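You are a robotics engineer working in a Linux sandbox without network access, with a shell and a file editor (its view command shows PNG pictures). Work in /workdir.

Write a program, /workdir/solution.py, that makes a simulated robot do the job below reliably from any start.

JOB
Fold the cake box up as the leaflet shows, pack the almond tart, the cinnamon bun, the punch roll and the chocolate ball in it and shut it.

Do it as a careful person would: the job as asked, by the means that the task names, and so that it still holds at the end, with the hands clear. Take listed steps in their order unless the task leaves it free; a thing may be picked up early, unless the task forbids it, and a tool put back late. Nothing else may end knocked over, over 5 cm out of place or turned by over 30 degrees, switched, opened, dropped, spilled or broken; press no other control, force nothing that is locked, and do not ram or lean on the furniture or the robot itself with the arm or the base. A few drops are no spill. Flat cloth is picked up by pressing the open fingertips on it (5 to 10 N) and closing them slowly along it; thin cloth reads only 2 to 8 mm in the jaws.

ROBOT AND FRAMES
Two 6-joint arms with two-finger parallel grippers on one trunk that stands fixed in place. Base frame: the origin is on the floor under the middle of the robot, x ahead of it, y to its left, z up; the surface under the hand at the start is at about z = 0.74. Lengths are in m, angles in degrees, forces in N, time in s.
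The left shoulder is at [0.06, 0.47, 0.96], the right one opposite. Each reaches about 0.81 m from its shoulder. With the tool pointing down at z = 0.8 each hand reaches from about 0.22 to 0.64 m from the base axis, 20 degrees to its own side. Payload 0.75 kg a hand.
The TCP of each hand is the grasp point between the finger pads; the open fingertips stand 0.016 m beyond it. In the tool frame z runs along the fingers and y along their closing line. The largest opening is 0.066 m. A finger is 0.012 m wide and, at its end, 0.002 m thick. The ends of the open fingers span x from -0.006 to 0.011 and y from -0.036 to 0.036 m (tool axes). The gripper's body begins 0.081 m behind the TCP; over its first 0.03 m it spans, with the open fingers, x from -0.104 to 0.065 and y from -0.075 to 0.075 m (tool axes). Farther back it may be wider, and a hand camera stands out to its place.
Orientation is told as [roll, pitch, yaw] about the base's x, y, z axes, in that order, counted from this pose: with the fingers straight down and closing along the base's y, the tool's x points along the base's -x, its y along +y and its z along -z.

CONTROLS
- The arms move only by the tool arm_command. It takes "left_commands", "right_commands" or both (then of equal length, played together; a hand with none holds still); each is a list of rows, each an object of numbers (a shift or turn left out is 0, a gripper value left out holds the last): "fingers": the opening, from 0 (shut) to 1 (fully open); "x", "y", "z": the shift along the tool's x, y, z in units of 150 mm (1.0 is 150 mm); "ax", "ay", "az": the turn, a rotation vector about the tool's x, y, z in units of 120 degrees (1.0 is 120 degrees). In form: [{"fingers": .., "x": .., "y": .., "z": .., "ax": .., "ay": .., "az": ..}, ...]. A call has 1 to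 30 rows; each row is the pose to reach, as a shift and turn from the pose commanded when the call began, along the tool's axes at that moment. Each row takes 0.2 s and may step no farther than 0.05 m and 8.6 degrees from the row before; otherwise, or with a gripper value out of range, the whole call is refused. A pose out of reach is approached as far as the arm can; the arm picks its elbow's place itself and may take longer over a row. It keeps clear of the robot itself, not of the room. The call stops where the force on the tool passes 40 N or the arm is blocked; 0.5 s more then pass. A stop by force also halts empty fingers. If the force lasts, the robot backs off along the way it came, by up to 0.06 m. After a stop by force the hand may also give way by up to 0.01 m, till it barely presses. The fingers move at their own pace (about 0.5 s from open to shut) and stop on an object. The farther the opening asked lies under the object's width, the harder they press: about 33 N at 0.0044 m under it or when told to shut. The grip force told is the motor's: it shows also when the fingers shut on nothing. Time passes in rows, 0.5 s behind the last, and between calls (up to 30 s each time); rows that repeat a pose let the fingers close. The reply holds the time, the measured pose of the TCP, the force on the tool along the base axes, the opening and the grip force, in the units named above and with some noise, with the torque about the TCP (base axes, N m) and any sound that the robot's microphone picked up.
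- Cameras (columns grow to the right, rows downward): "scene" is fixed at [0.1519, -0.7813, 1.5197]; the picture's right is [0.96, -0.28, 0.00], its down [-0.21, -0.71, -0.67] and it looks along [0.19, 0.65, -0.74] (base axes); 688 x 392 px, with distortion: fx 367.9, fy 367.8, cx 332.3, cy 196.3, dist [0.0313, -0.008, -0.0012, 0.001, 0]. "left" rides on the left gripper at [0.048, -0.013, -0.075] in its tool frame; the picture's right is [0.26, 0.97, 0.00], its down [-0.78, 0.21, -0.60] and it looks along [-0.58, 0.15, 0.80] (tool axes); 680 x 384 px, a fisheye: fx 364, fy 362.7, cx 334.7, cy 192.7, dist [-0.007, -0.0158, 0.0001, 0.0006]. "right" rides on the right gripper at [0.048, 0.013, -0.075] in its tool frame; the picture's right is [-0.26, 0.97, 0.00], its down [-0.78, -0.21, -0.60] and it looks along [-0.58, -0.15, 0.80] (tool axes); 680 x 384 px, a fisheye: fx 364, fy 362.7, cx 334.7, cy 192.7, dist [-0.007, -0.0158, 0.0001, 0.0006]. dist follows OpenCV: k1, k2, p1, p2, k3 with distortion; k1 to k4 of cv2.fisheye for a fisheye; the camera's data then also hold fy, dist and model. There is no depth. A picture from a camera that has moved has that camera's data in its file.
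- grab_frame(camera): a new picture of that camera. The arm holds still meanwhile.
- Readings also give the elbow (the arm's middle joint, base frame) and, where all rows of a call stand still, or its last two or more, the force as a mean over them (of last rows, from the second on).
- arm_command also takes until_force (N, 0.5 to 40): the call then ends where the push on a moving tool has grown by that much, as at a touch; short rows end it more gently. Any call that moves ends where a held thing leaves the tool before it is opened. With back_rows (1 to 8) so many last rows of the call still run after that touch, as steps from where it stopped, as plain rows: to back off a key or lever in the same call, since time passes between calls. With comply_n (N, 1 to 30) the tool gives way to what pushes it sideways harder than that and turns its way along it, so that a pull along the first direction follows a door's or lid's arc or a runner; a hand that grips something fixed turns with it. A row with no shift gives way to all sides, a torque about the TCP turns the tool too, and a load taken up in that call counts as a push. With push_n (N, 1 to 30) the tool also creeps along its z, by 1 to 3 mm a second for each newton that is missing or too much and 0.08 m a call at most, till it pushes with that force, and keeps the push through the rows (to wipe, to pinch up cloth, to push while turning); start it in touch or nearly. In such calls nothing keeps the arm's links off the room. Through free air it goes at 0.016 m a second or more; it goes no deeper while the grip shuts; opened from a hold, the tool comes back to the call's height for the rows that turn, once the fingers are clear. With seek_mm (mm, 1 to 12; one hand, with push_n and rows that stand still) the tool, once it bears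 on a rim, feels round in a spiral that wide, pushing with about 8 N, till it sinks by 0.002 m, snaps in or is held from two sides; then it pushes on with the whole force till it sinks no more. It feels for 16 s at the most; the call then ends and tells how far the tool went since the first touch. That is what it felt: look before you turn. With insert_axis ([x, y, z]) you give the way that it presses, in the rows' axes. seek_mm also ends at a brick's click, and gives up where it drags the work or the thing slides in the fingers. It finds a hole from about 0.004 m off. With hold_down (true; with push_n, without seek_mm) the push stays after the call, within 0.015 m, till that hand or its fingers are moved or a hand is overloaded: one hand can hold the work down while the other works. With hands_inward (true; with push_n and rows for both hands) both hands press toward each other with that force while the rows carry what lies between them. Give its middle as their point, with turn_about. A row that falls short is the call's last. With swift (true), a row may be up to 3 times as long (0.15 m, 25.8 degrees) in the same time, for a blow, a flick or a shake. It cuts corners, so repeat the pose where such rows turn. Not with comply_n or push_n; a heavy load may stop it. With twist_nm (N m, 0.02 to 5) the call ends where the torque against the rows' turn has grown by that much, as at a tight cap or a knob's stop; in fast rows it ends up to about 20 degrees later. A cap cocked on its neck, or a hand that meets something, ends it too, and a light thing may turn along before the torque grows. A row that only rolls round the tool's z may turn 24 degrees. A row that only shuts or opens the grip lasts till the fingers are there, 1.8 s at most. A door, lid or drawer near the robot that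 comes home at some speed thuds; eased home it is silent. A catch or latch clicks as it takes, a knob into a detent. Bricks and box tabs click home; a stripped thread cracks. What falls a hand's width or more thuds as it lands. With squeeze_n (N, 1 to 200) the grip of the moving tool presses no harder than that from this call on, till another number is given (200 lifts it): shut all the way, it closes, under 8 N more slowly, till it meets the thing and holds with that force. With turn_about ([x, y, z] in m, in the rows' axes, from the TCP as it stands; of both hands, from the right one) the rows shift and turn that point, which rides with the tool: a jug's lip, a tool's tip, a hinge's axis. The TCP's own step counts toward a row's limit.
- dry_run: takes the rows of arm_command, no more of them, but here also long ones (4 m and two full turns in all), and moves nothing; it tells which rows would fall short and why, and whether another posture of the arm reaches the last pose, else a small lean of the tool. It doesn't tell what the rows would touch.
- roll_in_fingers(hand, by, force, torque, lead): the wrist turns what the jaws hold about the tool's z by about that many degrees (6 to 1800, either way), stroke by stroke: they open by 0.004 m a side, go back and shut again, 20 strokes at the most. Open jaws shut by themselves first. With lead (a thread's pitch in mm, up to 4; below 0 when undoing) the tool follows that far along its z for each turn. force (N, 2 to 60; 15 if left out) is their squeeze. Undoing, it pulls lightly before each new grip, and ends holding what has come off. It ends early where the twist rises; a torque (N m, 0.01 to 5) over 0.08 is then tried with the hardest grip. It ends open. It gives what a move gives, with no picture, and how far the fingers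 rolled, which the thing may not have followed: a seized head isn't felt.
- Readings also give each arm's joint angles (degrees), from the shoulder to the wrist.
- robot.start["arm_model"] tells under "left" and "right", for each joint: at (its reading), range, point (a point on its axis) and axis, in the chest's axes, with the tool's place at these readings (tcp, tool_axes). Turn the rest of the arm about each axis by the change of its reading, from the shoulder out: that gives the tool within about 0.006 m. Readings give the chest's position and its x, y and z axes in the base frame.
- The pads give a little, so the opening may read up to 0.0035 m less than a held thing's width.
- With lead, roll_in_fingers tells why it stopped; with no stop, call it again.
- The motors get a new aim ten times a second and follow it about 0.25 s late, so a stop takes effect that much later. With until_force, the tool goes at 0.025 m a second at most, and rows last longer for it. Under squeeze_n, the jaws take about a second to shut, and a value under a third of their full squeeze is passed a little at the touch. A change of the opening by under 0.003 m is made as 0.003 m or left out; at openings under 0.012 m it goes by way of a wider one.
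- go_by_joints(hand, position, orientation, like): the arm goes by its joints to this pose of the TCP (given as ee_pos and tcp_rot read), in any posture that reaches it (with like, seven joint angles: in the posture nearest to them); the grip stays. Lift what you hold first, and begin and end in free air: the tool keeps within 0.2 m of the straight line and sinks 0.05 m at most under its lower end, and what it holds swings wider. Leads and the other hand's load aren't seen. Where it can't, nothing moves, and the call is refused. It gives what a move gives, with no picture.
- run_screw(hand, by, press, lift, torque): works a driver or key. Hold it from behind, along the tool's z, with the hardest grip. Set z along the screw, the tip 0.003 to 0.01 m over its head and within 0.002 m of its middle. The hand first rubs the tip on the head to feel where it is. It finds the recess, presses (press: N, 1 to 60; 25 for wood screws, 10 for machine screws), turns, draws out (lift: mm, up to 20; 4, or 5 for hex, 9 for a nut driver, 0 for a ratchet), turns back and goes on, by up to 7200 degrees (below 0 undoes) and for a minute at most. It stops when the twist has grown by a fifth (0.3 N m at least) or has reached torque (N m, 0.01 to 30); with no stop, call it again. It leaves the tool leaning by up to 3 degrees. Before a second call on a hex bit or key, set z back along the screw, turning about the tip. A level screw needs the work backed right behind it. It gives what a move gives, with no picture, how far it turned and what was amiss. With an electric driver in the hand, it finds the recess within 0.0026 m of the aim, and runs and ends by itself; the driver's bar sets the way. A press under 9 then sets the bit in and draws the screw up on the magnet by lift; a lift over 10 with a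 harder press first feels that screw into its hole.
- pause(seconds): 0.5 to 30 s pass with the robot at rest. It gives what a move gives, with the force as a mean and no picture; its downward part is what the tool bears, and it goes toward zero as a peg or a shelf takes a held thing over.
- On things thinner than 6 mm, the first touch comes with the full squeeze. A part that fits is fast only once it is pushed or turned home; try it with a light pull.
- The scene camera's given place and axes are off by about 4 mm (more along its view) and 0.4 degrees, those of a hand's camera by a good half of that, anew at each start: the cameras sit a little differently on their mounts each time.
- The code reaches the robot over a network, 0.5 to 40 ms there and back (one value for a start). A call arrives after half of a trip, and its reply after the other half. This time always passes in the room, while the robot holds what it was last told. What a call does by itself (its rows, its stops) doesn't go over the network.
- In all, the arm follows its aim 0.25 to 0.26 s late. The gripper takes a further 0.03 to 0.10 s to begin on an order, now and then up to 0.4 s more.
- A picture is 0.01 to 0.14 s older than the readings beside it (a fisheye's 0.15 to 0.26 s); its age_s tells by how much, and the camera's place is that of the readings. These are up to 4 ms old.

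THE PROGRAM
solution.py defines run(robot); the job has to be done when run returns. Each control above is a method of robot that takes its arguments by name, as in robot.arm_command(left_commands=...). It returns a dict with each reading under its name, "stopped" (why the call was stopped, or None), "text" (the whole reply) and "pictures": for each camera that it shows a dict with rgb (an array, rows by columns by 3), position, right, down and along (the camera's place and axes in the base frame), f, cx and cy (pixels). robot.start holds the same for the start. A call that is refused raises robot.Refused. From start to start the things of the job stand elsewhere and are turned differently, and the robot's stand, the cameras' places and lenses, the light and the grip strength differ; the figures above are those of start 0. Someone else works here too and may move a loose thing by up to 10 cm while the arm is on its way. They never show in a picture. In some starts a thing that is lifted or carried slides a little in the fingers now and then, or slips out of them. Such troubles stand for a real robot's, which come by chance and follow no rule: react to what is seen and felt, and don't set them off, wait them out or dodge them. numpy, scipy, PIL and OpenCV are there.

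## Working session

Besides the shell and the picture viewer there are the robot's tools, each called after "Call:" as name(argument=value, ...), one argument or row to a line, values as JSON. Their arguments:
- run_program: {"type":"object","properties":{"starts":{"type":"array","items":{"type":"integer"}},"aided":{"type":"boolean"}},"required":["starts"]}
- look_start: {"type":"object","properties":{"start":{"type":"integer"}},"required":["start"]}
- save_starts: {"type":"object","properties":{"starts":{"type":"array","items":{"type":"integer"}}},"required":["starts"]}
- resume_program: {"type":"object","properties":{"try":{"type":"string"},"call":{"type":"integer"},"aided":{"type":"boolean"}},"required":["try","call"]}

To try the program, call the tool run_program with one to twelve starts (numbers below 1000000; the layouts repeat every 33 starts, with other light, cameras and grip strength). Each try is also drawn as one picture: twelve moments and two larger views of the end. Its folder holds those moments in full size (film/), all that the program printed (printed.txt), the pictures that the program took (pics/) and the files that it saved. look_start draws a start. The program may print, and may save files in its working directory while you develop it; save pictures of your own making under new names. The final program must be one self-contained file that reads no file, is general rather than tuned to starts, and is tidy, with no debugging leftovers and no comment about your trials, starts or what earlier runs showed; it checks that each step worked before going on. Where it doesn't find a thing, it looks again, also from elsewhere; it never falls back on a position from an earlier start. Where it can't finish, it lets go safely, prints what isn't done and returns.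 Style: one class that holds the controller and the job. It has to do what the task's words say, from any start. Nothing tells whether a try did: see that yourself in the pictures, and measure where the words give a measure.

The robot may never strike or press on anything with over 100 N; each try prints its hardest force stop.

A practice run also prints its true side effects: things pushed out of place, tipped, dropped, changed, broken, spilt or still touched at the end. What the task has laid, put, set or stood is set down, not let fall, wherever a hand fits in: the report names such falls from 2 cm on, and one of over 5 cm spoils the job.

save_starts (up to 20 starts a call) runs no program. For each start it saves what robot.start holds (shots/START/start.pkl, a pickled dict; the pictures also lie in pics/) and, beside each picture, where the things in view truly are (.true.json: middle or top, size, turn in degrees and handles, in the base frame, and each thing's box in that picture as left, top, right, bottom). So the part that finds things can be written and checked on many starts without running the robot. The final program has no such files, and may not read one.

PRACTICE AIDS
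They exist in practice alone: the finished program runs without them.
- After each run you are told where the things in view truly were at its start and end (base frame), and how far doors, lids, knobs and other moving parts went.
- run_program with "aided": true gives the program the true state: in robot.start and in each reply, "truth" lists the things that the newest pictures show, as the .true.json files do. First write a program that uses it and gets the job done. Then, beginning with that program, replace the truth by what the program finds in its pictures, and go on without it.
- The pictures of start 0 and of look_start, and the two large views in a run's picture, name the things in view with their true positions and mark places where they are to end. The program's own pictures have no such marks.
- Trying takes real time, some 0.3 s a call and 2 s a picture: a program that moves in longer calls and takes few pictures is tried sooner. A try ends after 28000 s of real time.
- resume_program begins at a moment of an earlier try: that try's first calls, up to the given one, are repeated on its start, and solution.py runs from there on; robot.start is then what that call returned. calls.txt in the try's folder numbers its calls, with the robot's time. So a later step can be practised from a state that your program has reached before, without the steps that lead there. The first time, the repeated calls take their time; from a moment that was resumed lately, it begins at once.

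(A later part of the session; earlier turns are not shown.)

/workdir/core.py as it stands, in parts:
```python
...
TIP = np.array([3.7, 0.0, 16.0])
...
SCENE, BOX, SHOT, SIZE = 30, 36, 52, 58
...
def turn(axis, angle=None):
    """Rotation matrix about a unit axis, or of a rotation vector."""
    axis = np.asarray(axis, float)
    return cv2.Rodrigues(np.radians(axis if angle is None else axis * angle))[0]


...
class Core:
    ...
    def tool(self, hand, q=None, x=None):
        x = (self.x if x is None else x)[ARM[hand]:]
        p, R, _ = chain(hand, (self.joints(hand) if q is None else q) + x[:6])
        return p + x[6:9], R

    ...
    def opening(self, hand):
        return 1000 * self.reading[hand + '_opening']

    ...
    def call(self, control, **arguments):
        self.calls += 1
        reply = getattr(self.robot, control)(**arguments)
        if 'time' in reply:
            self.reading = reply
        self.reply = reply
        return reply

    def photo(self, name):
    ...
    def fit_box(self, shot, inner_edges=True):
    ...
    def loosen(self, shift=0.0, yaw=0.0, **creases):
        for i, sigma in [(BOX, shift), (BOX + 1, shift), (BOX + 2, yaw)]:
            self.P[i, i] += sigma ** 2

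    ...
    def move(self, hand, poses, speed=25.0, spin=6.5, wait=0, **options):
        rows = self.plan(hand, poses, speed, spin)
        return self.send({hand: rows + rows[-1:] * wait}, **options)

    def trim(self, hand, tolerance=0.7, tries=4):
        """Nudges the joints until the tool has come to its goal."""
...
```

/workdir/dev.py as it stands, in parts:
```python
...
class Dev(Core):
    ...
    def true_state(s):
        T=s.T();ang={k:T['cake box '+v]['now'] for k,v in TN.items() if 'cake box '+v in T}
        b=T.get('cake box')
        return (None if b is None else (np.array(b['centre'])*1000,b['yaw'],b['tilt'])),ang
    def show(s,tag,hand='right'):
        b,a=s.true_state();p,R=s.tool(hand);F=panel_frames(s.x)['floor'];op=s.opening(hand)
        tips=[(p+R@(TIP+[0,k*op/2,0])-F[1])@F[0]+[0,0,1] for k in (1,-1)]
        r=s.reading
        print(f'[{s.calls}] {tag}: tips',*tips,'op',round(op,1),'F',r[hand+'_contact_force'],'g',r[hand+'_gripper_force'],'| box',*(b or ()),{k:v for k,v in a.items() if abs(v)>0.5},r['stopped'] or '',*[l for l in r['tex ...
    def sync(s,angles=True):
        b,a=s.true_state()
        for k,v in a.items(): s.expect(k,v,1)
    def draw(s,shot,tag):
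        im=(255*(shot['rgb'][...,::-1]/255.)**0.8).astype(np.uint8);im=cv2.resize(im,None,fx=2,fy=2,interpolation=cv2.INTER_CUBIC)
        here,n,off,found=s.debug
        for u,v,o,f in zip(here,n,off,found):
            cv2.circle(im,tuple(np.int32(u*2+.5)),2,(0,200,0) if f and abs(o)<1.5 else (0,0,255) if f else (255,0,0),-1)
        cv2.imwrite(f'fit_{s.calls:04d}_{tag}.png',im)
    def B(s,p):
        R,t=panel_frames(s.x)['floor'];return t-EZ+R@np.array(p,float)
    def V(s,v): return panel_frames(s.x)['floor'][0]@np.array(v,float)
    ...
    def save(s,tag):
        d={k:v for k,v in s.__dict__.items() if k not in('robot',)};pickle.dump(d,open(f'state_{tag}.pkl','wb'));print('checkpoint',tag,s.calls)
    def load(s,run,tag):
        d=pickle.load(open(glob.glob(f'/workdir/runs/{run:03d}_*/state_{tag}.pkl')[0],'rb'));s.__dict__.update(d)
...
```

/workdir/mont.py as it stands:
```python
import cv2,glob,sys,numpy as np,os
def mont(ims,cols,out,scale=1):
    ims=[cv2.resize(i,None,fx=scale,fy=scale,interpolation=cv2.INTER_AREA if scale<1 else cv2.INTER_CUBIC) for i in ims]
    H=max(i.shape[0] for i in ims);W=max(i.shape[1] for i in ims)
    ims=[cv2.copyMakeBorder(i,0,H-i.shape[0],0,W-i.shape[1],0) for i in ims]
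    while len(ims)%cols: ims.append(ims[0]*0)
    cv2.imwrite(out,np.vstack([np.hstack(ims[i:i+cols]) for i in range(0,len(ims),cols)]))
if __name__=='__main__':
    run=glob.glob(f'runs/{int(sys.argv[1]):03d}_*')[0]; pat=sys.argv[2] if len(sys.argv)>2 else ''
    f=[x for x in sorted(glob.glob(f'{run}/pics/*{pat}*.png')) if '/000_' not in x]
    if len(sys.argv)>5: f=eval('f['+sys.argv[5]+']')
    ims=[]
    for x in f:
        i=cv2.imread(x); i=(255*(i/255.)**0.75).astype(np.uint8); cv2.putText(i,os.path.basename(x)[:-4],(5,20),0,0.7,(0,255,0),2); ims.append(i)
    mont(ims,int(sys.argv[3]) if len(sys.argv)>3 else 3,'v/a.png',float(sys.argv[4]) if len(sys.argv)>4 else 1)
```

View /workdir/v/a.png

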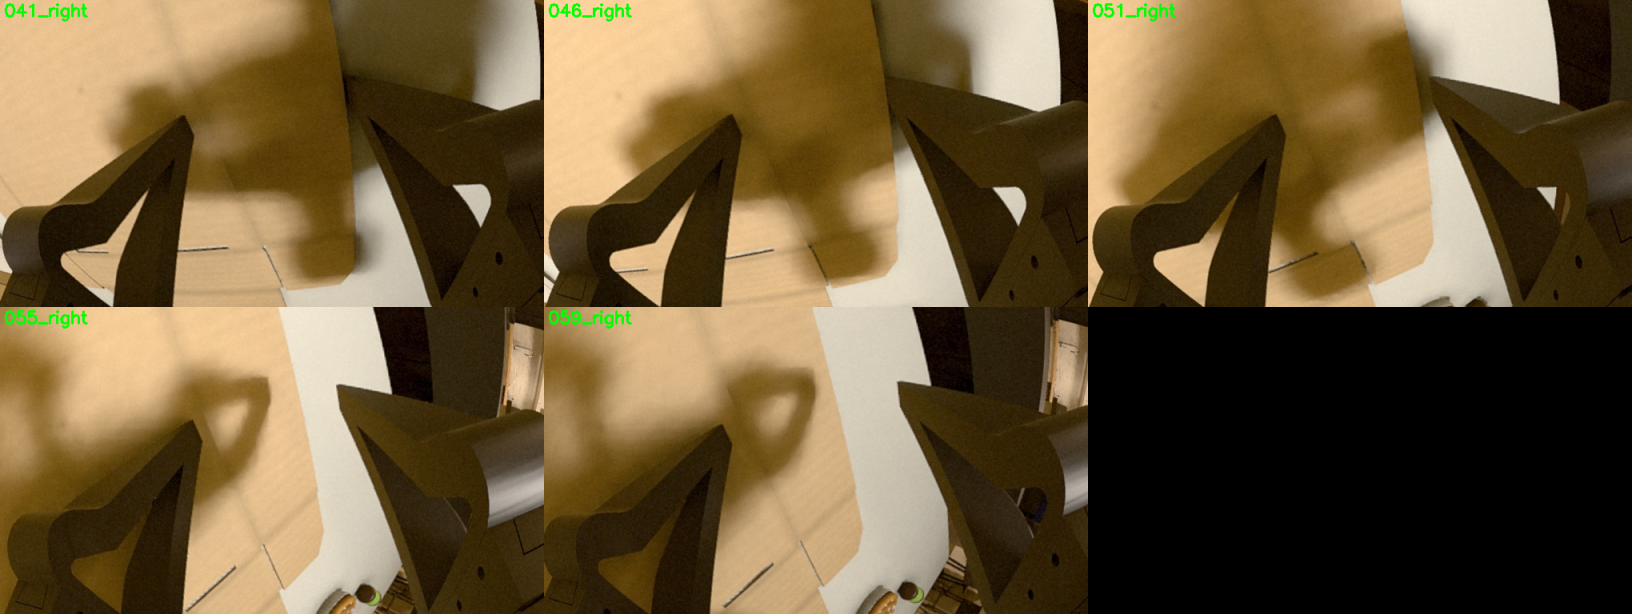

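View /workdir/runs/009_start12/film.png

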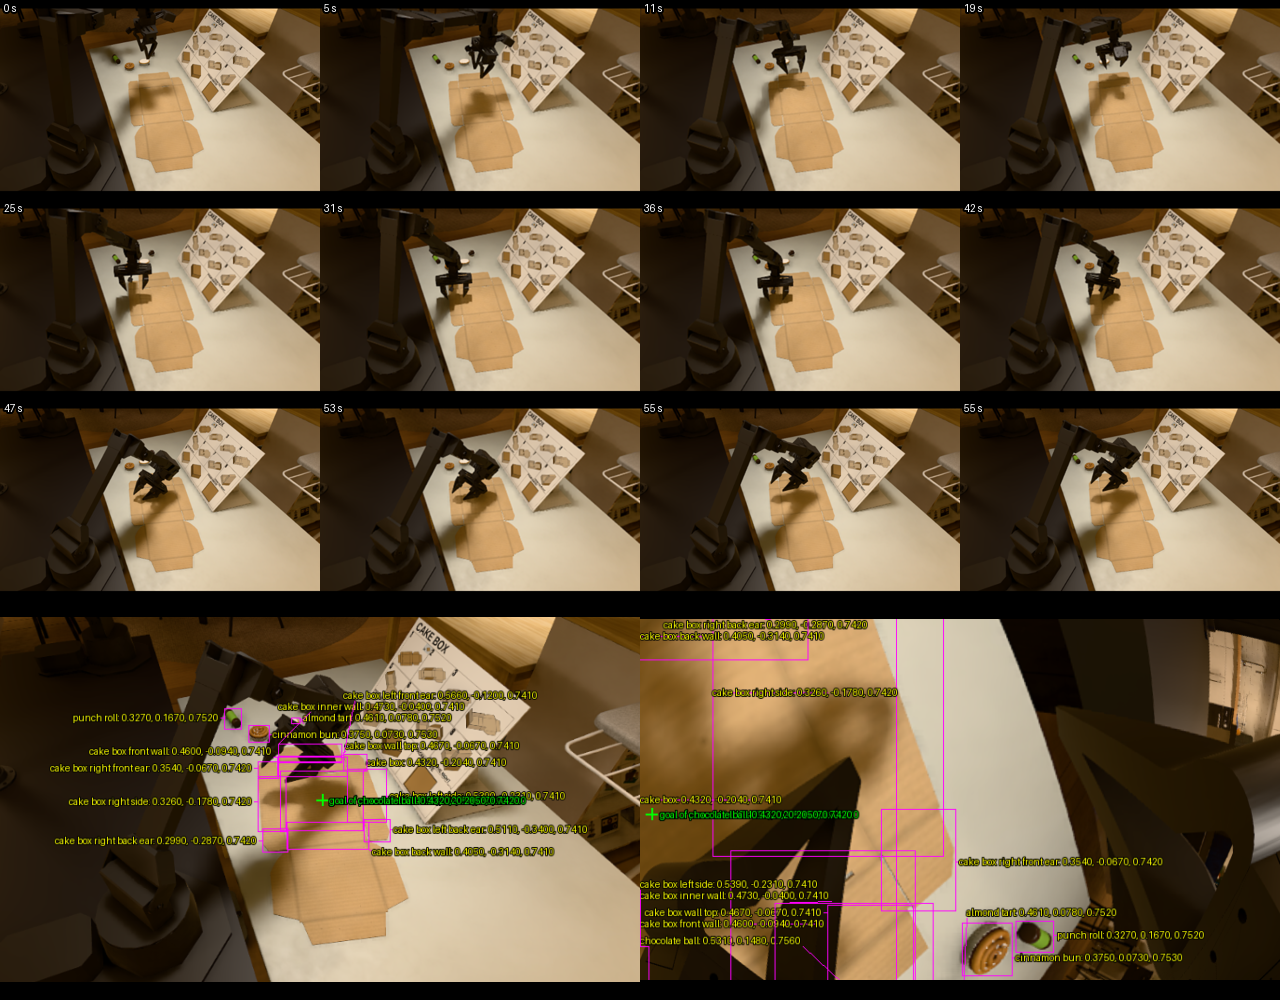

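```bash
cd /workdir; ls v; ls shots/12/pics; python3 -c "
import json
d=json.load(open('shots/12/pics/'+[f for f in __import__('os').listdir('shots/12/pics') if 'scene.true' in f][0]))
for t in (d if isinstance(d,list) else d.get('things',d)): print(t)
"
```

```text
a.png
b.png
c.png
000_left.json
000_left.png
000_left.true.json
000_right.json
000_right.png
000_right.true.json
000_scene.json
000_scene.png
000_scene.true.json
{'name': 'cake box', 'centre': [0.43, -0.204, 0.741], 'size': [0.167, 0.174, 0.002], 'yaw': 166.0, 'tilt': 0, 'foot_top_z': [0.74, 0.742], 'box': [299, 165, 389, 229]}
{'name': 'almond tart', 'centre': [0.461, 0.078, 0.752], 'size': [0.059, 0.044, 0.024], 'yaw': -9.0, 'tilt': 0, 'foot_top_z': [0.74, 0.764], 'box': [299, 108, 322, 124]}
{'name': 'cake box inside', 'top': [0.43, -0.205, 0.742], 'size': [0.141, 0.141], 'yaw': 166.0}
{'name': 'cinnamon bun', 'centre': [0.375, 0.073, 0.753], 'size': [0.054, 0.053, 0.026], 'yaw': 63.0, 'tilt': 0, 'foot_top_z': [0.74, 0.765], 'box': [267, 116, 289, 134]}
{'name': 'punch roll', 'centre': [0.327, 0.167, 0.752], 'size': [0.068, 0.025, 0.025], 'yaw': -82.0, 'tilt': 0, 'foot_top_z': [0.74, 0.765], 'box': [241, 98, 259, 120]}
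{'name': 'chocolate ball', 'centre': [0.531, 0.148, 0.756], 'size': [0.039, 0.038, 0.032], 'yaw': -118.0, 'tilt': 0, 'foot_top_z': [0.74, 0.772], 'box': [319, 92, 333, 103]}
{'name': 'cake box right side', 'centre': [0.324, -0.177, 0.741], 'moves': 'turns', 'axis': [0.24, 0.97, 0.0], 'pivot': [0.349, -0.184, 0.741], 'now': -0.0, 'shut_open': [90.0, 0.0], 'box': [276, 172, 306, 231]}
{'name': 'cake box front wall', 'centre': [0.457, -0.094, 0.741], 'moves': 'turns', 'axis': [0.97, -0.24, 0.0], 'pivot': [0.451, -0.119, 0.741], 'now': -0.0, 'shut_open': [90.0, 0.0], 'box': [296, 150, 371, 171]}
{'name': 'cake box right front ear', 'centre': [0.351, -0.067, 0.741], 'handles': [[0.361, -0.046, 0.741]], 'moves': 'turns', 'axis': [0.97, -0.24, 0.0], 'pivot': [0.344, -0.095, 0.741], 'now': -0.0, 'shut_open': [90.0, 0.0], 'box': [275, 155, 298, 174]}
{'name': 'cake box back wall', 'centre': [0.403, -0.314, 0.741], 'moves': 'turns', 'axis': [-0.97, 0.24, 0.0], 'pivot': [0.409, -0.288, 0.741], 'now': -0.0, 'shut_open': [90.0, 0.0], 'box': [306, 220, 395, 250]}
{'name': 'cake box right back ear', 'centre': [0.297, -0.287, 0.741], 'handles': [[0.296, -0.308, 0.741]], 'moves': 'turns', 'axis': [-0.97, 0.24, 0.0], 'pivot': [0.303, -0.26, 0.741], 'now': 0.0, 'shut_open': [90.0, 0.0], 'box': [281, 228, 308, 253]}
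{'name': 'cake box wall top', 'centre': [0.464, -0.066, 0.741], 'moves': 'turns', 'axis': [0.97, -0.24, 0.0], 'pivot': [0.463, -0.069, 0.741], 'now': -0.0, 'shut_open': [90.0, 0.0], 'box': [298, 149, 367, 156]}
{'name': 'cake box left side', 'centre': [0.536, -0.23, 0.741], 'moves': 'turns', 'axis': [-0.24, -0.97, 0.0], 'pivot': [0.511, -0.224, 0.741], 'now': -0.0, 'shut_open': [90.0, 0.0], 'box': [372, 163, 414, 220]}
{'name': 'cake box inner wall', 'centre': [0.471, -0.039, 0.741], 'handles': [[0.475, -0.022, 0.741]], 'moves': 'turns', 'axis': [0.97, -0.24, 0.0], 'pivot': [0.465, -0.064, 0.741], 'now': -0.0, 'shut_open': [90.0, 0.0], 'box': [297, 136, 366, 155]}
{'name': 'cake box left front ear', 'centre': [0.563, -0.119, 0.741], 'handles': [[0.559, -0.095, 0.741]], 'moves': 'turns', 'axis': [0.97, -0.24, 0.0], 'pivot': [0.557, -0.148, 0.741], 'now': -0.0, 'shut_open': [90.0, 0.0], 'box': [368, 147, 393, 165]}
{'name': 'cake box left back ear', 'centre': [0.509, -0.339, 0.741], 'handles': [[0.494, -0.357, 0.741]], 'moves': 'turns', 'axis': [-0.97, 0.24, 0.0], 'pivot': [0.516, -0.312, 0.741], 'now': 0.0, 'shut_open': [90.0, 0.0], 'box': [389, 217, 418, 241]}
```

```bash
cd /workdir; cat > solution.py <<'E'
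import sys;sys.path.insert(0,'/workdir')
from dev import *
def run(robot):
    s=Dev(robot);s.load(8,'low');h='right'
    R=s.tool(h,s.goal[h])[1];sg=np.sign(R[:,1]@s.V([1,0,0]))
    def pose(X,z,roll,op,cmd=None):
        Rr=turn(s.V([0,-1,0]),roll)@R
        return s.B([X,0,z])-Rr@(TIP+[0,-sg*op/2,0]),Rr,op if cmd is None else cmd
    s.move(h,[pose(73,8,-0.8,66)]);s.trim(h);s.show('near')
    s.move(h,[pose(73,-2,-0.8,66)],wait=1);s.show('down')
    s.move(h,[pose(73,-2,-0.8,62,0)],wait=6,squeeze_n=3);s.show('squeeze');s.photo(h)
    for a in (0,1,2,4,6,12,20,30,40):
        op=s.opening(h)
        s.move(h,[pose(73,-2,a,op,0)],spin=3,wait=1);s.show(f'roll {a}')
        if a in(6,20,40): s.photo(h)
    s.photo('scene')
    s.move(h,[pose(73,-2,40,66)],wait=3);s.show('open');s.photo(h)
    s.call('pause',seconds=3);s.show('later')
    s.move(h,[pose(73,-2,0,66)],wait=3);s.show('back');s.photo('scene')
E
```

```text
(no output)
```

Call:
resume_program(
  try="008_start12",
  call=30,
  aided=true,
)

```text
start 12: the program ran to its end; ended at 63 s after 31 calls; force stops 0; side effects: cake box is still touched; picture: runs/010_start12/film.png
truly, at the start (base frame, m): cake box middle [0.43, -0.204, 0.741], turned 166.0 degrees; almond tart middle [0.461, 0.078, 0.752], turned -9.0 degrees; cake box inside top [0.43, -0.205, 0.742], turned 166.0 degrees; cinnamon bun middle [0.375, 0.073, 0.753], turned 63.0 degrees; punch roll middle [0.327, 0.167, 0.752], turned -82.0 degrees; chocolate ball middle [0.531, 0.148, 0.756], turned -118.0 degrees; cake box right side middle [0.324, -0.177, 0.741], turned to -0.0 degrees (shut 90.0, open 0.0); cake box front wall middle [0.457, -0.094, 0.741], turned to -0.0 degrees (shut 90.0, open 0.0);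 cake box right front ear middle [0.351, -0.067, 0.741], turned to -0.0 degrees (shut 90.0, open 0.0); cake box back wall middle [0.403, -0.314, 0.741], turned to -0.0 degrees (shut 90.0, open 0.0); cake box right back ear middle [0.297, -0.287, 0.741], turned to 0.0 degrees (shut 90.0, open 0.0); cake box wall top middle [0.464, -0.066, 0.741], turned to -0.0 degrees (shut 90.0, open 0.0); cake box left side middle [0.536, -0.23, 0.741], turned to -0.0 degrees (shut 90.0, open 0.0); cake box inner wall middle [0.471, -0.039, 0.741], turned to -0.0 degrees (shut 90.0, open 0.0); cake box left front ear middle [0.563, -0.119, 0.741], turned to -0.0 degrees (shut 90.0, open 0.0); cake box left back ear middle [0.509, -0.339, 0.741], turned to 0.0 degrees (shut 90.0, open 0.0)
truly, at the end (base frame, m): cake box middle [0.443, -0.205, 0.741], turned 166.0 degrees; almond tart middle [0.461, 0.078, 0.752], turned -9.0 degrees; cake box inside top [0.442, -0.206, 0.742], turned 166.0 degrees; cinnamon bun middle [0.375, 0.073, 0.753], turned 63.0 degrees; punch roll middle [0.327, 0.167, 0.752], turned -82.0 degrees; chocolate ball middle [0.531, 0.148, 0.756], turned -118.0 degrees; cake box right side middle [0.337, -0.178, 0.741], turned to 0.1 degrees (shut 90.0, open 0.0); cake box right front ear middle [0.365, -0.067, 0.741], turned to 0.1 degrees (shut 90.0, open 0.0); cake box right back ear middle [0.309, -0.287, 0.741], turned to 0.2 degrees (shut 90.0, open 0.0); cake box front wall middle [0.471, -0.095, 0.741], turned to 0.1 degrees (shut 90.0, open 0.0); cake box back wall middle [0.414, -0.315, 0.741], turned to 0.0 degrees (shut 90.0, open 0.0); cake box wall top middle [0.478, -0.068, 0.741], turned to 0.0 degrees (shut 90.0, open 0.0); cake box inner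 wall middle [0.485, -0.041, 0.741], turned to 0.0 degrees (shut 90.0, open 0.0); cake box left side middle [0.549, -0.233, 0.741], turned to 0.0 degrees (shut 90.0, open 0.0); cake box right lid wing middle [0.289, -0.399, 0.741], turned to 0.0 degrees (shut 90.0, open 0.0); cake box left front ear middle [0.577, -0.122, 0.741], turned to 0.1 degrees (shut 90.0, open 0.0)
truly, parts that move: cake box right side turns from 90 (shut) to 0 (open) degrees: -0 at the start, -0 to 0.2 on the way, 0.1 at the end; cake box front wall turns from 90 (shut) to 0 (open) degrees: -0 at the start, -0 to 0.1 on the way, 0.1 at the end; cake box right front ear turns from 90 (shut) to 0 (open) degrees: -0 at the start, -0 to 0.1 on the way, 0.1 at the end; cake box back wall turns from 90 (shut) to 0 (open) degrees: -0 at the start, -0 to -0 on the way, 0 at the end; cake box right back ear turns from 90 (shut) to 0 (open) degrees: 0 at the start, 0 to 0.2 on the way, 0.2 at the end; cake box wall top turns from 90 (shut) to 0 (open) degrees: -0 at the start, -0 to -0 on the way, 0 at the end; cake box left side turns from 90 (shut) to 0 (open) degrees: -0 at the start, -0 to -0 on the way, 0 at the end; cake box inner wall turns from 90 (shut) to 0 (open) degrees: -0 at the start, -0 to -0 on the way, 0 at the end
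[35] near: tips [139.9   0.4   6.8] [73.9  0.4  7.7] op 66.0 F [-0.4, 0.5, -5.5] g 0.0 | box [ 430. -204.  741.] 166.0 0 {} 
[36] down: tips [137.8  -2.4   2.1] [72.4 -2.3  3.3] op 65.5 F [-5.1, -4.8, 13.0] g 0.0 | box [ 430. -204.  741.] 166.0 0 {} 
[37] squeeze: tips [131.4  -3.    2.1] [75.3 -3.6  3.2] op 56.1 F [-7.0, -4.8, 13.0] g 6.5 | box [ 434. -204.  741.] 166.0 0 {} 
[40] roll 0: tips [129.   -3.8   3.3] [76.1 -4.1  3.6] op 52.9 F [-10.0, -5.5, 12.4] g 2.7 | box [ 436. -204.  741.] 165.0 0 {} 
[41] roll 1: tips [112.5  -4.5   3.7] [79.6 -4.7  3.3] op 32.9 F [-3.2, -3.5, 9.3] g 0.0 | box [ 434. -203.  741.] 166.0 0 {} 
[42] roll 2: tips [99.  -4.6  3.9] [82.5 -4.7  3.4] op 16.6 F [-5.2, -1.8, 8.2] g 0.1 | box [ 432. -202.  741.] 166.0 0 {} 
[43] roll 4: tips [84.1 -4.8  3.1] [84.1 -4.8  3.1] op 0.0 F [-7.2, -3.8, 10.3] g 24.7 | box [ 431. -201.  741.] 166.0 0 {} 
[44] roll 6: tips [78.9 -5.9  3.3] [78.9 -5.9  3.3] op 0.0 F [-8.2, -4.3, 10.6] g 23.6 | box [ 436. -202.  741.] 166.0 0 {} 
[47] roll 12: tips [77.3 -5.7  3.4] [77.3 -5.7  3.4] op 0.0 F [-7.4, -4.1, 9.2] g 23.6 | box [ 437. -203.  741.] 165.0 0 {} 
[48] roll 20: tips [77.4 -5.7  3.1] [77.4 -5.7  3.1] op 0.0 F [-7.5, -3.1, 9.5] g 23.7 | box [ 437. -203.  741.] 165.0 0 {} 
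[51] roll 30: tips [77.3 -5.6  3.3] [77.3 -5.6  3.3] op 0.0 F [-8.1, -2.4, 9.0] g 24.0 | box [ 437. -203.  741.] 165.0 0 {} 
[52] roll 40: tips [77.3 -5.7  3.5] [77.3 -5.7  3.5] op 0.0 F [-7.3, -1.3, 8.7] g 24.1 | box [ 437. -203.  741.] 165.0 0 {} 
[56] open: tips [121.2  -3.3  46.4] [70.7 -3.4  4.3] op 65.8 F [7.9, 4.2, -0.5] g 0.0 | box [ 443. -205.  741.] 166.0 0 {} 
[59] later: tips [121.3  -3.1  46.4] [70.8 -3.3  4.3] op 65.7 F [7.6, 3.9, 0.8] g 0.0 | box [ 443. -205.  741.] 166.0 0 {} 
[60] back: tips [137.4  -3.7   2.8] [71.4 -3.8  3.5] op 66.0 F [4.2, 5.5, 0.4] g 0.0 | box [ 443. -205.  741.] 166.0 0 {}
```

```bash
cd /workdir; cat >> dev.py <<'E'
    def refit(s,h='right',shift=5,yaw=2,tag=None):
        sh=s.photo(h);s.sync();s.loosen(shift,yaw);a=s.fit_box(sh)
        if tag: s.draw(sh,tag)
        return a
E
cat > solution.py <<'E'
import sys;sys.path.insert(0,'/workdir')
from dev import *
def run(robot):
    s=Dev(robot);s.load(8,'low');h='right'
    R=s.tool(h,s.goal[h])[1];sg=np.sign(R[:,1]@s.V([1,0,0]))
    def pose(X,z,roll,op,cmd=None):
        Rr=turn(s.V([0,-1,0]),roll)@R
        return s.B([X,0,z])-Rr@(TIP+[0,-sg*op/2,0]),Rr,op if cmd is None else cmd
    for roll0,z,close,spin in [(-1.4,-2,60,6),(-1.8,-4,60,6),(-1.4,-4,59,2),(-2.2,-2,60,6)]:
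        print('---',roll0,z,close,spin)
        s.move(h,[pose(72,40,roll0,66)],squeeze_n=200);print(s.refit(),s.x[BOX:BOX+3])
        s.move(h,[pose(72,8,roll0,66)]);s.trim(h);s.show('near')
        s.move(h,[pose(72,z,roll0,66)],wait=1);s.show('down')
        s.move(h,[pose(72,z,roll0,close+2,close)],wait=3);s.show('squeeze')
        s.move(h,[pose(72,z,6,close+2,close)],spin=spin,wait=1);s.show(f'roll 6')
        s.move(h,[pose(72,z,6,66)],wait=3);s.show('open')
        s.move(h,[pose(72,40,0,66)]);s.show('up')
        # flatten again
        s.move(h,[pose(55,40,0,66),pose(55,1,0,66),pose(55,40,0,66)]);s.show('flat')
E
```

```text
(no output)
```

Call:
resume_program(
  try="008_start12",
  call=30,
  aided=true,
)

```text
start 12: the program ran to its end; ended at 88 s after 56 calls; force stops 0; side effects: none; picture: runs/011_start12/film.png
truly, at the start (base frame, m): cake box middle [0.43, -0.204, 0.741], turned 166.0 degrees; almond tart middle [0.461, 0.078, 0.752], turned -9.0 degrees; cake box inside top [0.43, -0.205, 0.742], turned 166.0 degrees; cinnamon bun middle [0.375, 0.073, 0.753], turned 63.0 degrees; punch roll middle [0.327, 0.167, 0.752], turned -82.0 degrees; chocolate ball middle [0.531, 0.148, 0.756], turned -118.0 degrees; cake box right side middle [0.324, -0.177, 0.741], turned to -0.0 degrees (shut 90.0, open 0.0); cake box front wall middle [0.457, -0.094, 0.741], turned to -0.0 degrees (shut 90.0, open 0.0); cake box right front ear middle [0.351, -0.067, 0.741], turned to -0.0 degrees (shut 90.0, open 0.0); cake box back wall middle [0.403, -0.314, 0.741], turned to -0.0 degrees (shut 90.0, open 0.0); cake box right back ear middle [0.297, -0.287, 0.741], turned to 0.0 degrees (shut 90.0, open 0.0); cake box wall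 top middle [0.464, -0.066, 0.741], turned to -0.0 degrees (shut 90.0, open 0.0); cake box left side middle [0.536, -0.23, 0.741], turned to -0.0 degrees (shut 90.0, open 0.0); cake box inner wall middle [0.471, -0.039, 0.741], turned to -0.0 degrees (shut 90.0, open 0.0); cake box left front ear middle [0.563, -0.119, 0.741], turned to -0.0 degrees (shut 90.0, open 0.0); cake box left back ear middle [0.509, -0.339, 0.741], turned to 0.0 degrees (shut 90.0, open 0.0)
truly, at the end (base frame, m): cake box middle [0.445, -0.2, 0.741], turned 166.0 degrees; almond tart middle [0.461, 0.078, 0.752], turned -9.0 degrees; cake box inside top [0.445, -0.201, 0.742], turned 166.0 degrees; cinnamon bun middle [0.375, 0.073, 0.753], turned 63.0 degrees; punch roll middle [0.327, 0.167, 0.752], turned -82.0 degrees; chocolate ball middle [0.531, 0.148, 0.756], turned -118.0 degrees; cake box right side middle [0.339, -0.173, 0.741], turned to 0.4 degrees (shut 90.0, open 0.0); cake box right front ear middle [0.367, -0.063, 0.741], turned to 0.1 degrees (shut 90.0, open 0.0); cake box right back ear middle [0.311, -0.282, 0.741], turned to 0.1 degrees (shut 90.0, open 0.0); cake box front wall middle [0.473, -0.09, 0.741], turned to 0.0 degrees (shut 90.0, open 0.0); cake box back wall middle [0.417, -0.31, 0.741], turned to -0.0 degrees (shut 90.0, open 0.0); cake box wall top middle [0.48, -0.063, 0.741], turned to -0.0 degrees (shut 90.0, open 0.0); cake box inner wall middle [0.487, -0.036, 0.741], turned to -0.0 degrees (shut 90.0, open 0.0); cake box left side middle [0.551, -0.227, 0.741], turned to 0.0 degrees (shut 90.0, open 0.0); cake box left front ear middle [0.579, -0.117, 0.741], turned to 0.0 degrees (shut 90.0, open 0.0); cake box right lid wing middle [0.291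, -0.395, 0.741], turned to 0.0 degrees (shut 90.0, open 0.0)
truly, parts that move: cake box right side turns from 90 (shut) to 0 (open) degrees: -0 at the start, -0.1 to 9.3 on the way, 0.4 at the end; cake box front wall turns from 90 (shut) to 0 (open) degrees: -0 at the start, -0 to -0 on the way, 0 at the end; cake box right front ear turns from 90 (shut) to 0 (open) degrees: -0 at the start, -0 to 0.1 on the way, 0.1 at the end; cake box back wall turns from 90 (shut) to 0 (open) degrees: -0 at the start, -0 to -0 on the way, -0 at the end; cake box right back ear turns from 90 (shut) to 0 (open) degrees: 0 at the start, 0 to 0.1 on the way, 0.1 at the end; cake box wall top turns from 90 (shut) to 0 (open) degrees: -0 at the start, -0 to -0 on the way, -0 at the end; cake box left side turns from 90 (shut) to 0 (open) degrees: -0 at the start, -0 to -0 on the way, 0 at the end; cake box inner wall turns from 90 (shut) to 0 (open) degrees: -0 at the start, -0 to -0 on the way, -0 at the end
ze: tips [136.   -1.8   1.1] [74.6 -2.2  3. ] op 61.4 F [-10.1, -7.5, 17.6] g 4.7 | box [ 434. -202.  741.] 166.0 0 {} 
[55] roll 6: tips [133.8  -3.2   9.3] [73.5 -3.8  3.3] op 60.6 F [-8.7, -5.9, 15.6] g 2.4 | box [ 436. -201.  741.] 166.0 0 {'side+': 9.0} 
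[56] open: tips [137.4  -4.5   9.9] [72.3 -4.8  3.4] op 65.5 F [3.3, 4.2, 4.1] g 0.0 | box [ 437. -201.  741.] 166.0 0 {} 
[57] up: tips [138.5  -1.2  39.7] [72.9 -1.3 39.5] op 65.6 F [5.9, 4.0, -4.0] g 0.0 | box [ 437. -201.  741.] 166.0 0 {} 
[58] flat: tips [119.3  -0.9  40.8] [53.7 -1.5 40.8] op 65.6 F [-0.4, -1.0, -3.5] g 0.1 | box [ 437. -201.  741.] 166.0 0 {} 
--- -1.4 -4 59 2
1.0 [ 437.7 -201.9  165.9]
[66] near: tips [138.8  -0.3   7.8] [73.2 -0.   9.7] op 65.6 F [-3.3, -4.5, 1.1] g 0.0 | box [ 437. -201.  741.] 166.0 0 {} 
[67] down: tips [137.2  -2.    1.2] [72.  -1.8  3.1] op 65.2 F [-8.6, -7.5, 17.3] g 0.1 | box [ 438. -201.  741.] 166.0 0 {} 
[68] squeeze: tips [133.9  -3.    1.3] [73.3 -3.2  3.1] op 60.7 F [-8.1, -5.1, 16.1] g 4.8 | box [ 439. -200.  741.] 166.0 0 {} 
[69] roll 6: tips [132.9  -3.2   9. ] [72.8 -3.5  3.2] op 60.4 F [-8.9, -7.0, 14.5] g 3.8 | box [ 440. -199.  741.] 166.0 0 {'side+': 8.7} 
[70] open: tips [136.5  -4.2   9.9] [71.  -4.3  3.7] op 65.8 F [3.1, 3.3, 4.6] g 0.1 | box [ 441. -199.  741.] 166.0 0 {} 
[71] up: tips [137.7  -0.8  40.3] [71.7 -0.7 40.3] op 66.0 F [5.5, 5.2, -3.6] g 0.0 | box [ 441. -200.  741.] 166.0 0 {} 
[72] flat: tips [119.7   0.7  40.4] [53.7  0.2 40.7] op 66.0 F [0.6, 0.2, -4.1] g 0.0 | box [ 441. -200.  741.] 166.0 0 {} 
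--- -2.2 -2 60 6
0.9787234042553191 [ 441.7 -200.1  165.9]
[80] near: tips [136.7   1.2   5. ] [70.7  0.8  7.5] op 66.0 F [6.0, 5.1, -4.3] g 0.1 | box [ 441. -200.  741.] 166.0 0 {} 
[81] down: tips [135.1  -1.7   2.6] [69.1 -2.   5.5] op 66.0 F [-5.3, -8.9, 16.7] g 0.1 | box [ 441. -200.  741.] 166.0 0 {} 
[82] squeeze: tips [133.7  -2.1   2.8] [73.2 -2.6  5.4] op 60.5 F [-8.8, -8.0, 18.8] g 1.3 | box [ 443. -200.  741.] 166.0 0 {} 
[83] roll 6: tips [132.3  -3.3   9. ] [73.1 -3.9  3.3] op 59.4 F [-8.2, -4.9, 13.8] g 0.0 | box [ 443. -199.  741.] 166.0 0 {} 
[84] open: tips [136.3  -4.   10. ] [70.9 -4.3  3.5] op 65.8 F [4.6, 4.8, 2.4] g 0.1 | box [ 445. -199.  741.] 166.0 0 {} 
[85] up: tips [137.3   0.   39.3] [71.3 -0.2 39.3] op 66.0 F [5.2, 4.5, -4.3] g 0.0 | box [ 445. -200.  741.] 166.0 0 {} 
[86] flat: tips [119.3   1.2  38.7] [53.3  0.6 39. ] op 66.0 F [0.6, -0.1, -4.0] g 0.0 | box [ 445. -200.  741.] 166.0 0 {}
```

```bash
cd /workdir; head -16 runs/011_start12/printed.txt
```

```text
--- -1.4 -2 60 6
0.968421052631579 [ 430.4 -204.   166. ]
[38] near: tips [137.6   1.4   5.9] [71.7  1.2  7.6] op 66.0 F [3.2, 5.3, -4.8] g 0.1 | box [ 430. -204.  741.] 166.0 0 {} 
[39] down: tips [136.1  -0.9   1.4] [70.6 -0.8  3.3] op 65.5 F [-8.0, -6.0, 12.7] g 0.1 | box [ 430. -204.  741.] 166.0 0 {} 
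[40] squeeze: tips [133.   -1.7   1.8] [72.3 -1.6  3.5] op 60.7 F [-9.4, -6.4, 13.7] g 4.4 | box [ 433. -204.  741.] 166.0 0 {'side+': 0.6} 
[41] roll 6: tips [132.2  -1.5   9.6] [72.  -1.6  3.5] op 60.5 F [-6.9, -6.6, 11.6] g 3.1 | box [ 433. -203.  741.] 166.0 0 {'side+': 9.3} 
[42] open: tips [136.   -2.4  10.1] [70.3 -2.3  3.7] op 66.0 F [4.3, 4.3, 1.8] g 0.1 | box [ 435. -203.  741.] 166.0 0 {} 
[43] up: tips [138.3  -0.4  40.5] [72.3 -0.2 40.3] op 66.0 F [5.4, 4.6, -3.2] g 0.0 | box [ 434. -204.  741.] 166.0 0 {} 
[44] flat: tips [119.3   0.5  40.6] [53.3  0.2 40.7] op 66.0 F [-1.1, 0.5, -4.6] g 0.0 | box [ 434. -204.  741.] 166.0 0 {} 
--- -1.8 -4 60 6
0.978021978021978 [ 434.6 -203.9  165.8]
[52] near: tips [137.8  -1.2   6.8] [71.8 -0.5  9. ] op 66.0 F [-2.0, -3.6, 1.1] g 0.1 | box [ 434. -204.  741.] 166.0 0 {} 
[53] down: tips [137.9  -1.    1.2] [72.  -0.9  3.3] op 66.0 F [-9.5, -10.8, 21.1] g 0.0 | box [ 434. -204.  741.] 166.0 0 {} 
[54] squeeze: tips [136.   -1.8   1.1] [74.6 -2.2  3. ] op 61.4 F [-10.1, -7.5, 17.6] g 4.7 | box [ 434. -202.  741.] 166.0 0 {} 
[55] roll 6: tips [133.8  -3.2   9.3] [73.5 -3.8  3.3] op 60.6 F [-8.7, -5.9, 15.6] g 2.4 | box [ 436. -201.  741.] 166.0 0 {'side+': 9.0} 
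[56] open: tips [137.4  -4.5   9.9] [72.3 -4.8  3.4] op 65.5 F [3.3, 4.2, 4.1] g 0.0 | box [ 437. -201.  741.] 166.0 0 {} 
```

```bash
cd /workdir; cat > solution.py <<'E'
import sys;sys.path.insert(0,'/workdir')
from dev import *
def run(robot):
    s=Dev(robot);s.load(8,'low');h='right'
    R=s.tool(h,s.goal[h])[1];sg=np.sign(R[:,1]@s.V([1,0,0]))
    def pose(X,z,roll,op,cmd=None):
        Rr=turn(s.V([0,-1,0]),roll)@R
        return s.B([X,0,z])-Rr@(TIP+[0,-sg*op/2,0]),Rr,op if cmd is None else cmd
    roll0,z,close=-1.5,-3,59
    s.move(h,[pose(73,8,roll0,66)]);s.trim(h);s.show('near')
    s.move(h,[pose(73,z,roll0,66)],wait=1);s.show('down')
    s.move(h,[pose(73,z,roll0,close+2,close)],wait=3);s.show('squeeze')
    for a in (10,20,30,40):
        s.move(h,[pose(74,z,a,close+1,close)],spin=4,wait=1);s.show(f'roll {a}')
    s.move(h,[pose(74,z,40,close-2,close-3)],spin=4,wait=2);s.show(f'more')
    s.move(h,[pose(74,z,48,close-2,close-3)],spin=4,wait=1);s.show(f'roll 48');s.photo('scene')
    s.move(h,[pose(74,z,48,66)],wait=3);s.show('open')
    s.call('pause',seconds=3);s.show('later')
    s.move(h,[pose(74,z,0,66)],wait=1);s.show('back');s.save('back')
    for op in (60,55,50,40,30,20,10):
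        s.move(h,[pose(76,z,0,op)],wait=2);s.show(f'close {op}')
    s.photo('scene');s.photo(h)
E
```

```text
(no output)
```

Call:
resume_program(
  try="008_start12",
  call=30,
  aided=true,
)

```text
start 12: the program ran to its end; ended at 63 s after 27 calls; force stops 0; side effects: cake box right side is still touched; picture: runs/012_start12/film.png
truly, at the start (base frame, m): cake box middle [0.43, -0.204, 0.741], turned 166.0 degrees; almond tart middle [0.461, 0.078, 0.752], turned -9.0 degrees; cake box inside top [0.43, -0.205, 0.742], turned 166.0 degrees; cinnamon bun middle [0.375, 0.073, 0.753], turned 63.0 degrees; punch roll middle [0.327, 0.167, 0.752], turned -82.0 degrees; chocolate ball middle [0.531, 0.148, 0.756], turned -118.0 degrees; cake box right side middle [0.324, -0.177, 0.741], turned to -0.0 degrees (shut 90.0, open 0.0); cake box front wall middle [0.457, -0.094, 0.741], turned to -0.0 degrees (shut 90.0, open 0.0); cake box right front ear middle [0.351, -0.067, 0.741], turned to -0.0 degrees (shut 90.0, open 0.0); cake box back wall middle [0.403, -0.314, 0.741], turned to -0.0 degrees (shut 90.0, open 0.0); cake box right back ear middle [0.297, -0.287, 0.741], turned to 0.0 degrees (shut 90.0, open 0.0); cake box wall top middle [0.464, -0.066, 0.741], turned to -0.0 degrees (shut 90.0, open 0.0); cake box left side middle [0.536, -0.23, 0.741], turned to -0.0 degrees (shut 90.0, open 0.0); cake box inner wall middle [0.471, -0.039, 0.741], turned to -0.0 degrees (shut 90.0, open 0.0); cake box left front ear middle [0.563, -0.119, 0.741], turned to -0.0 degrees (shut 90.0, open 0.0); cake box left back ear middle [0.509, -0.339, 0.741], turned to 0.0 degrees (shut 90.0, open 0.0)
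truly, at the end (base frame, m): cake box middle [0.469, -0.212, 0.741], turned 163.0 degrees; almond tart middle [0.461, 0.078, 0.752], turned -9.0 degrees; cake box inside top [0.468, -0.213, 0.742], turned 163.0 degrees; cinnamon bun middle [0.375, 0.073, 0.753], turned 63.0 degrees; punch roll middle [0.327, 0.167, 0.752], turned -82.0 degrees; chocolate ball middle [0.531, 0.148, 0.756], turned -118.0 degrees; cake box right side middle [0.364, -0.181, 0.741], turned to 0.0 degrees (shut 90.0, open 0.0); cake box right front ear middle [0.396, -0.072, 0.741], turned to 0.1 degrees (shut 90.0, open 0.0); cake box right back ear middle [0.332, -0.289, 0.741], turned to 0.1 degrees (shut 90.0, open 0.0); cake box front wall middle [0.501, -0.103, 0.741], turned to 0.1 degrees (shut 90.0, open 0.0); cake box back wall middle [0.436, -0.32, 0.741], turned to 0.0 degrees (shut 90.0, open 0.0); cake box wall top middle [0.509, -0.076, 0.741], turned to -0.0 degrees (shut 90.0, open 0.0); cake box inner wall middle [0.517, -0.049, 0.741], turned to -0.0 degrees (shut 90.0, open 0.0); cake box right lid wing middle [0.308, -0.4, 0.741], turned to 0.1 degrees (shut 90.0, open 0.0); cake box left side middle [0.574, -0.243, 0.741], turned to 0.0 degrees (shut 90.0, open 0.0); cake box left front ear middle [0.606, -0.134, 0.741], turned to 0.1 degrees (shut 90.0, open 0.0)
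truly, parts that move: cake box right side turns from 90 (shut) to 0 (open) degrees: -0 at the start, -0 to 14 on the way, 0 at the end; cake box front wall turns from 90 (shut) to 0 (open) degrees: -0 at the start, -0 to 0.2 on the way, 0.1 at the end; cake box right front ear turns from 90 (shut) to 0 (open) degrees: -0 at the start, -0 to 0.1 on the way, 0.1 at the end; cake box back wall turns from 90 (shut) to 0 (open) degrees: -0 at the start, -0 to -0 on the way, 0 at the end; cake box right back ear turns from 90 (shut) to 0 (open) degrees: 0 at the start, 0 to 0.1 on the way, 0.1 at the end; cake box wall top turns from 90 (shut) to 0 (open) degrees: -0 at the start, -0 to -0 on the way, -0 at the end; cake box left side turns from 90 (shut) to 0 (open) degrees: -0 at the start, -0 to -0 on the way, 0 at the end; cake box inner wall turns from 90 (shut) to 0 (open) degrees: -0 at the start, -0 to -0 on the way, -0 at the end
.0 0 {} 
[36] down: tips [136.9  -1.3   1.4] [70.9 -1.1  3.5] op 66.0 F [-5.6, -6.8, 17.5] g 0.0 | box [ 430. -204.  741.] 166.0 0 {} 
[37] squeeze: tips [134.   -2.3   1.4] [72.9 -2.2  3.4] op 61.2 F [-8.4, -6.0, 15.7] g 7.3 | box [ 431. -204.  741.] 166.0 0 {} 
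[38] roll 10: tips [132.1  -2.5  13.7] [72.4 -2.7  3.5] op 60.5 F [-7.4, -4.7, 12.6] g 4.5 | box [ 432. -203.  741.] 166.0 0 {'side+': 14.0} 
[39] roll 20: tips [127.7  -2.4  23.6] [72.7 -2.5  3.9] op 58.4 F [-7.5, -5.5, 11.4] g 0.0 | box [ 432. -203.  741.] 166.0 0 {'side+': 3.8} 
[40] roll 30: tips [123.2  -2.6  32.7] [72.5 -2.7  3.7] op 58.4 F [-5.3, -4.0, 10.4] g 0.0 | box [ 432. -203.  741.] 166.0 0 {'side+': 3.8} 
[41] roll 40: tips [117.4  -2.2  41.4] [72.7 -2.6  4.1] op 58.2 F [-5.8, -3.8, 10.2] g 0.1 | box [ 432. -203.  741.] 166.0 0 {'side+': 3.8} 
[42] more: tips [115.3  -2.1  39.1] [73.5 -2.5  4. ] op 54.6 F [-4.7, -2.8, 8.7] g 0.1 | box [ 431. -203.  741.] 166.0 0 {'side+': 3.8} 
[43] roll 48: tips [109.8  -1.6  44.8] [73.4 -2.3  4.2] op 54.5 F [-5.8, -3.5, 8.3] g 0.0 | box [ 431. -203.  741.] 166.0 0 {'side+': 3.8} 
[45] open: tips [116.7  -2.6  53.1] [73.4 -2.6  4.7] op 65.0 F [7.7, 4.5, 0.1] g 0.1 | box [ 431. -203.  741.] 166.0 0 {'side+': 3.8} 
[46] later: tips [116.7  -2.6  53.1] [73.4 -2.6  4.7] op 65.0 F [7.0, 4.5, 1.4] g 0.2 | box [ 431. -203.  741.] 166.0 0 {'side+': 3.8} 
[47] back: tips [138.9  -3.2   2.8] [73.4 -3.2  3.5] op 65.5 F [3.4, 3.9, 2.5] g 0.0 | box [ 431. -203.  741.] 166.0 0 {'side+': 3.8} 
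checkpoint back 47
[48] close 60: tips [135.7  -2.8   2.9] [75.7 -3.   3.3] op 60.0 F [-8.8, -6.2, 15.3] g 0.1 | box [ 430. -202.  741.] 166.0 0 {'side+': 3.8} 
[49] close 55: tips [133.3  -3.5   3.3] [76.6 -3.8  3.3] op 56.8 F [-8.7, -6.2, 13.3] g 6.5 | box [ 432. -202.  741.] 166.0 0 {'side+': 4.3} 
[50] close 50: tips [129.3  -4.2   3.3] [78.4 -4.6  3.3] op 50.9 F [-9.5, -6.0, 15.5] g 3.8 | box [ 436. -203.  741.] 166.0 0 {'side+': 4.8} 
[51] close 40: tips [121.2  -6.3   4.1] [79.  -7.1  4.3] op 42.3 F [-9.6, -4.3, 13.7] g 7.9 | box [ 444. -203.  741.] 166.0 0 {'side+': 5.7} 
[52] close 30: tips [112.8  -8.3   4.9] [79.3 -9.   5.1] op 33.5 F [-9.9, -4.0, 14.4] g 12.8 | box [ 452. -205.  741.] 165.0 0 {'side+': 6.8} 
[53] close 20: tips [103.   -7.4   3.2] [82.6 -7.8  3.3] op 20.4 F [-8.6, -4.0, 12.5] g 2.5 | box [ 460. -210.  741.] 164.0 0 {} 
[54] close 10: tips [93.1 -8.5  3.2] [82.7 -8.6  3.2] op 10.4 F [-10.2, -3.2, 13.4] g 0.2 | box [ 469. -212.  741.] 163.0 0 {}
```

```bash
cd /workdir; cat > solution.py <<'E'
import sys;sys.path.insert(0,'/workdir')
from dev import *
def run(robot):
    s=Dev(robot);s.load(8,'low');h='right'
    R=s.tool(h,s.goal[h])[1];sg=np.sign(R[:,1]@s.V([1,0,0]))
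    def pose(X,z,roll,op,cmd=None):
        Rr=turn(s.V([0,-1,0]),roll)@R
        return s.B([X,0,z])-Rr@(TIP+[0,-sg*op/2,0]),Rr,op if cmd is None else cmd
    roll0,z=-1.5,-3
    s.move(h,[pose(73,8,roll0,66)]);s.trim(h);s.show('near')
    for top in (14,25,35,40):
        s.move(h,[pose(73,z,roll0,66)],wait=1,squeeze_n=4);s.show('down')
        a=s.true_state()[1]['side+'];op=9+52*np.cos(np.radians(a))
        s.move(h,[pose(73,z,roll0,op,0)],wait=4);s.show('squeeze')
        op=s.opening(h)
        s.move(h,[pose(73,z,top,op,0)],spin=5,wait=1);s.show(f'roll {top}')
        if top==40: break
        s.move(h,[pose(73,z,top,66)],wait=2);s.show('open')
        s.move(h,[pose(73,10,0,66)]);s.show('back');s.refit()
    s.photo('scene');s.photo(h);s.save('up')
    s.move(h,[pose(73,z,top,66)],wait=2);s.show('open')
    s.call('pause',seconds=5);s.show('later')
E
```

```text
(no output)
```

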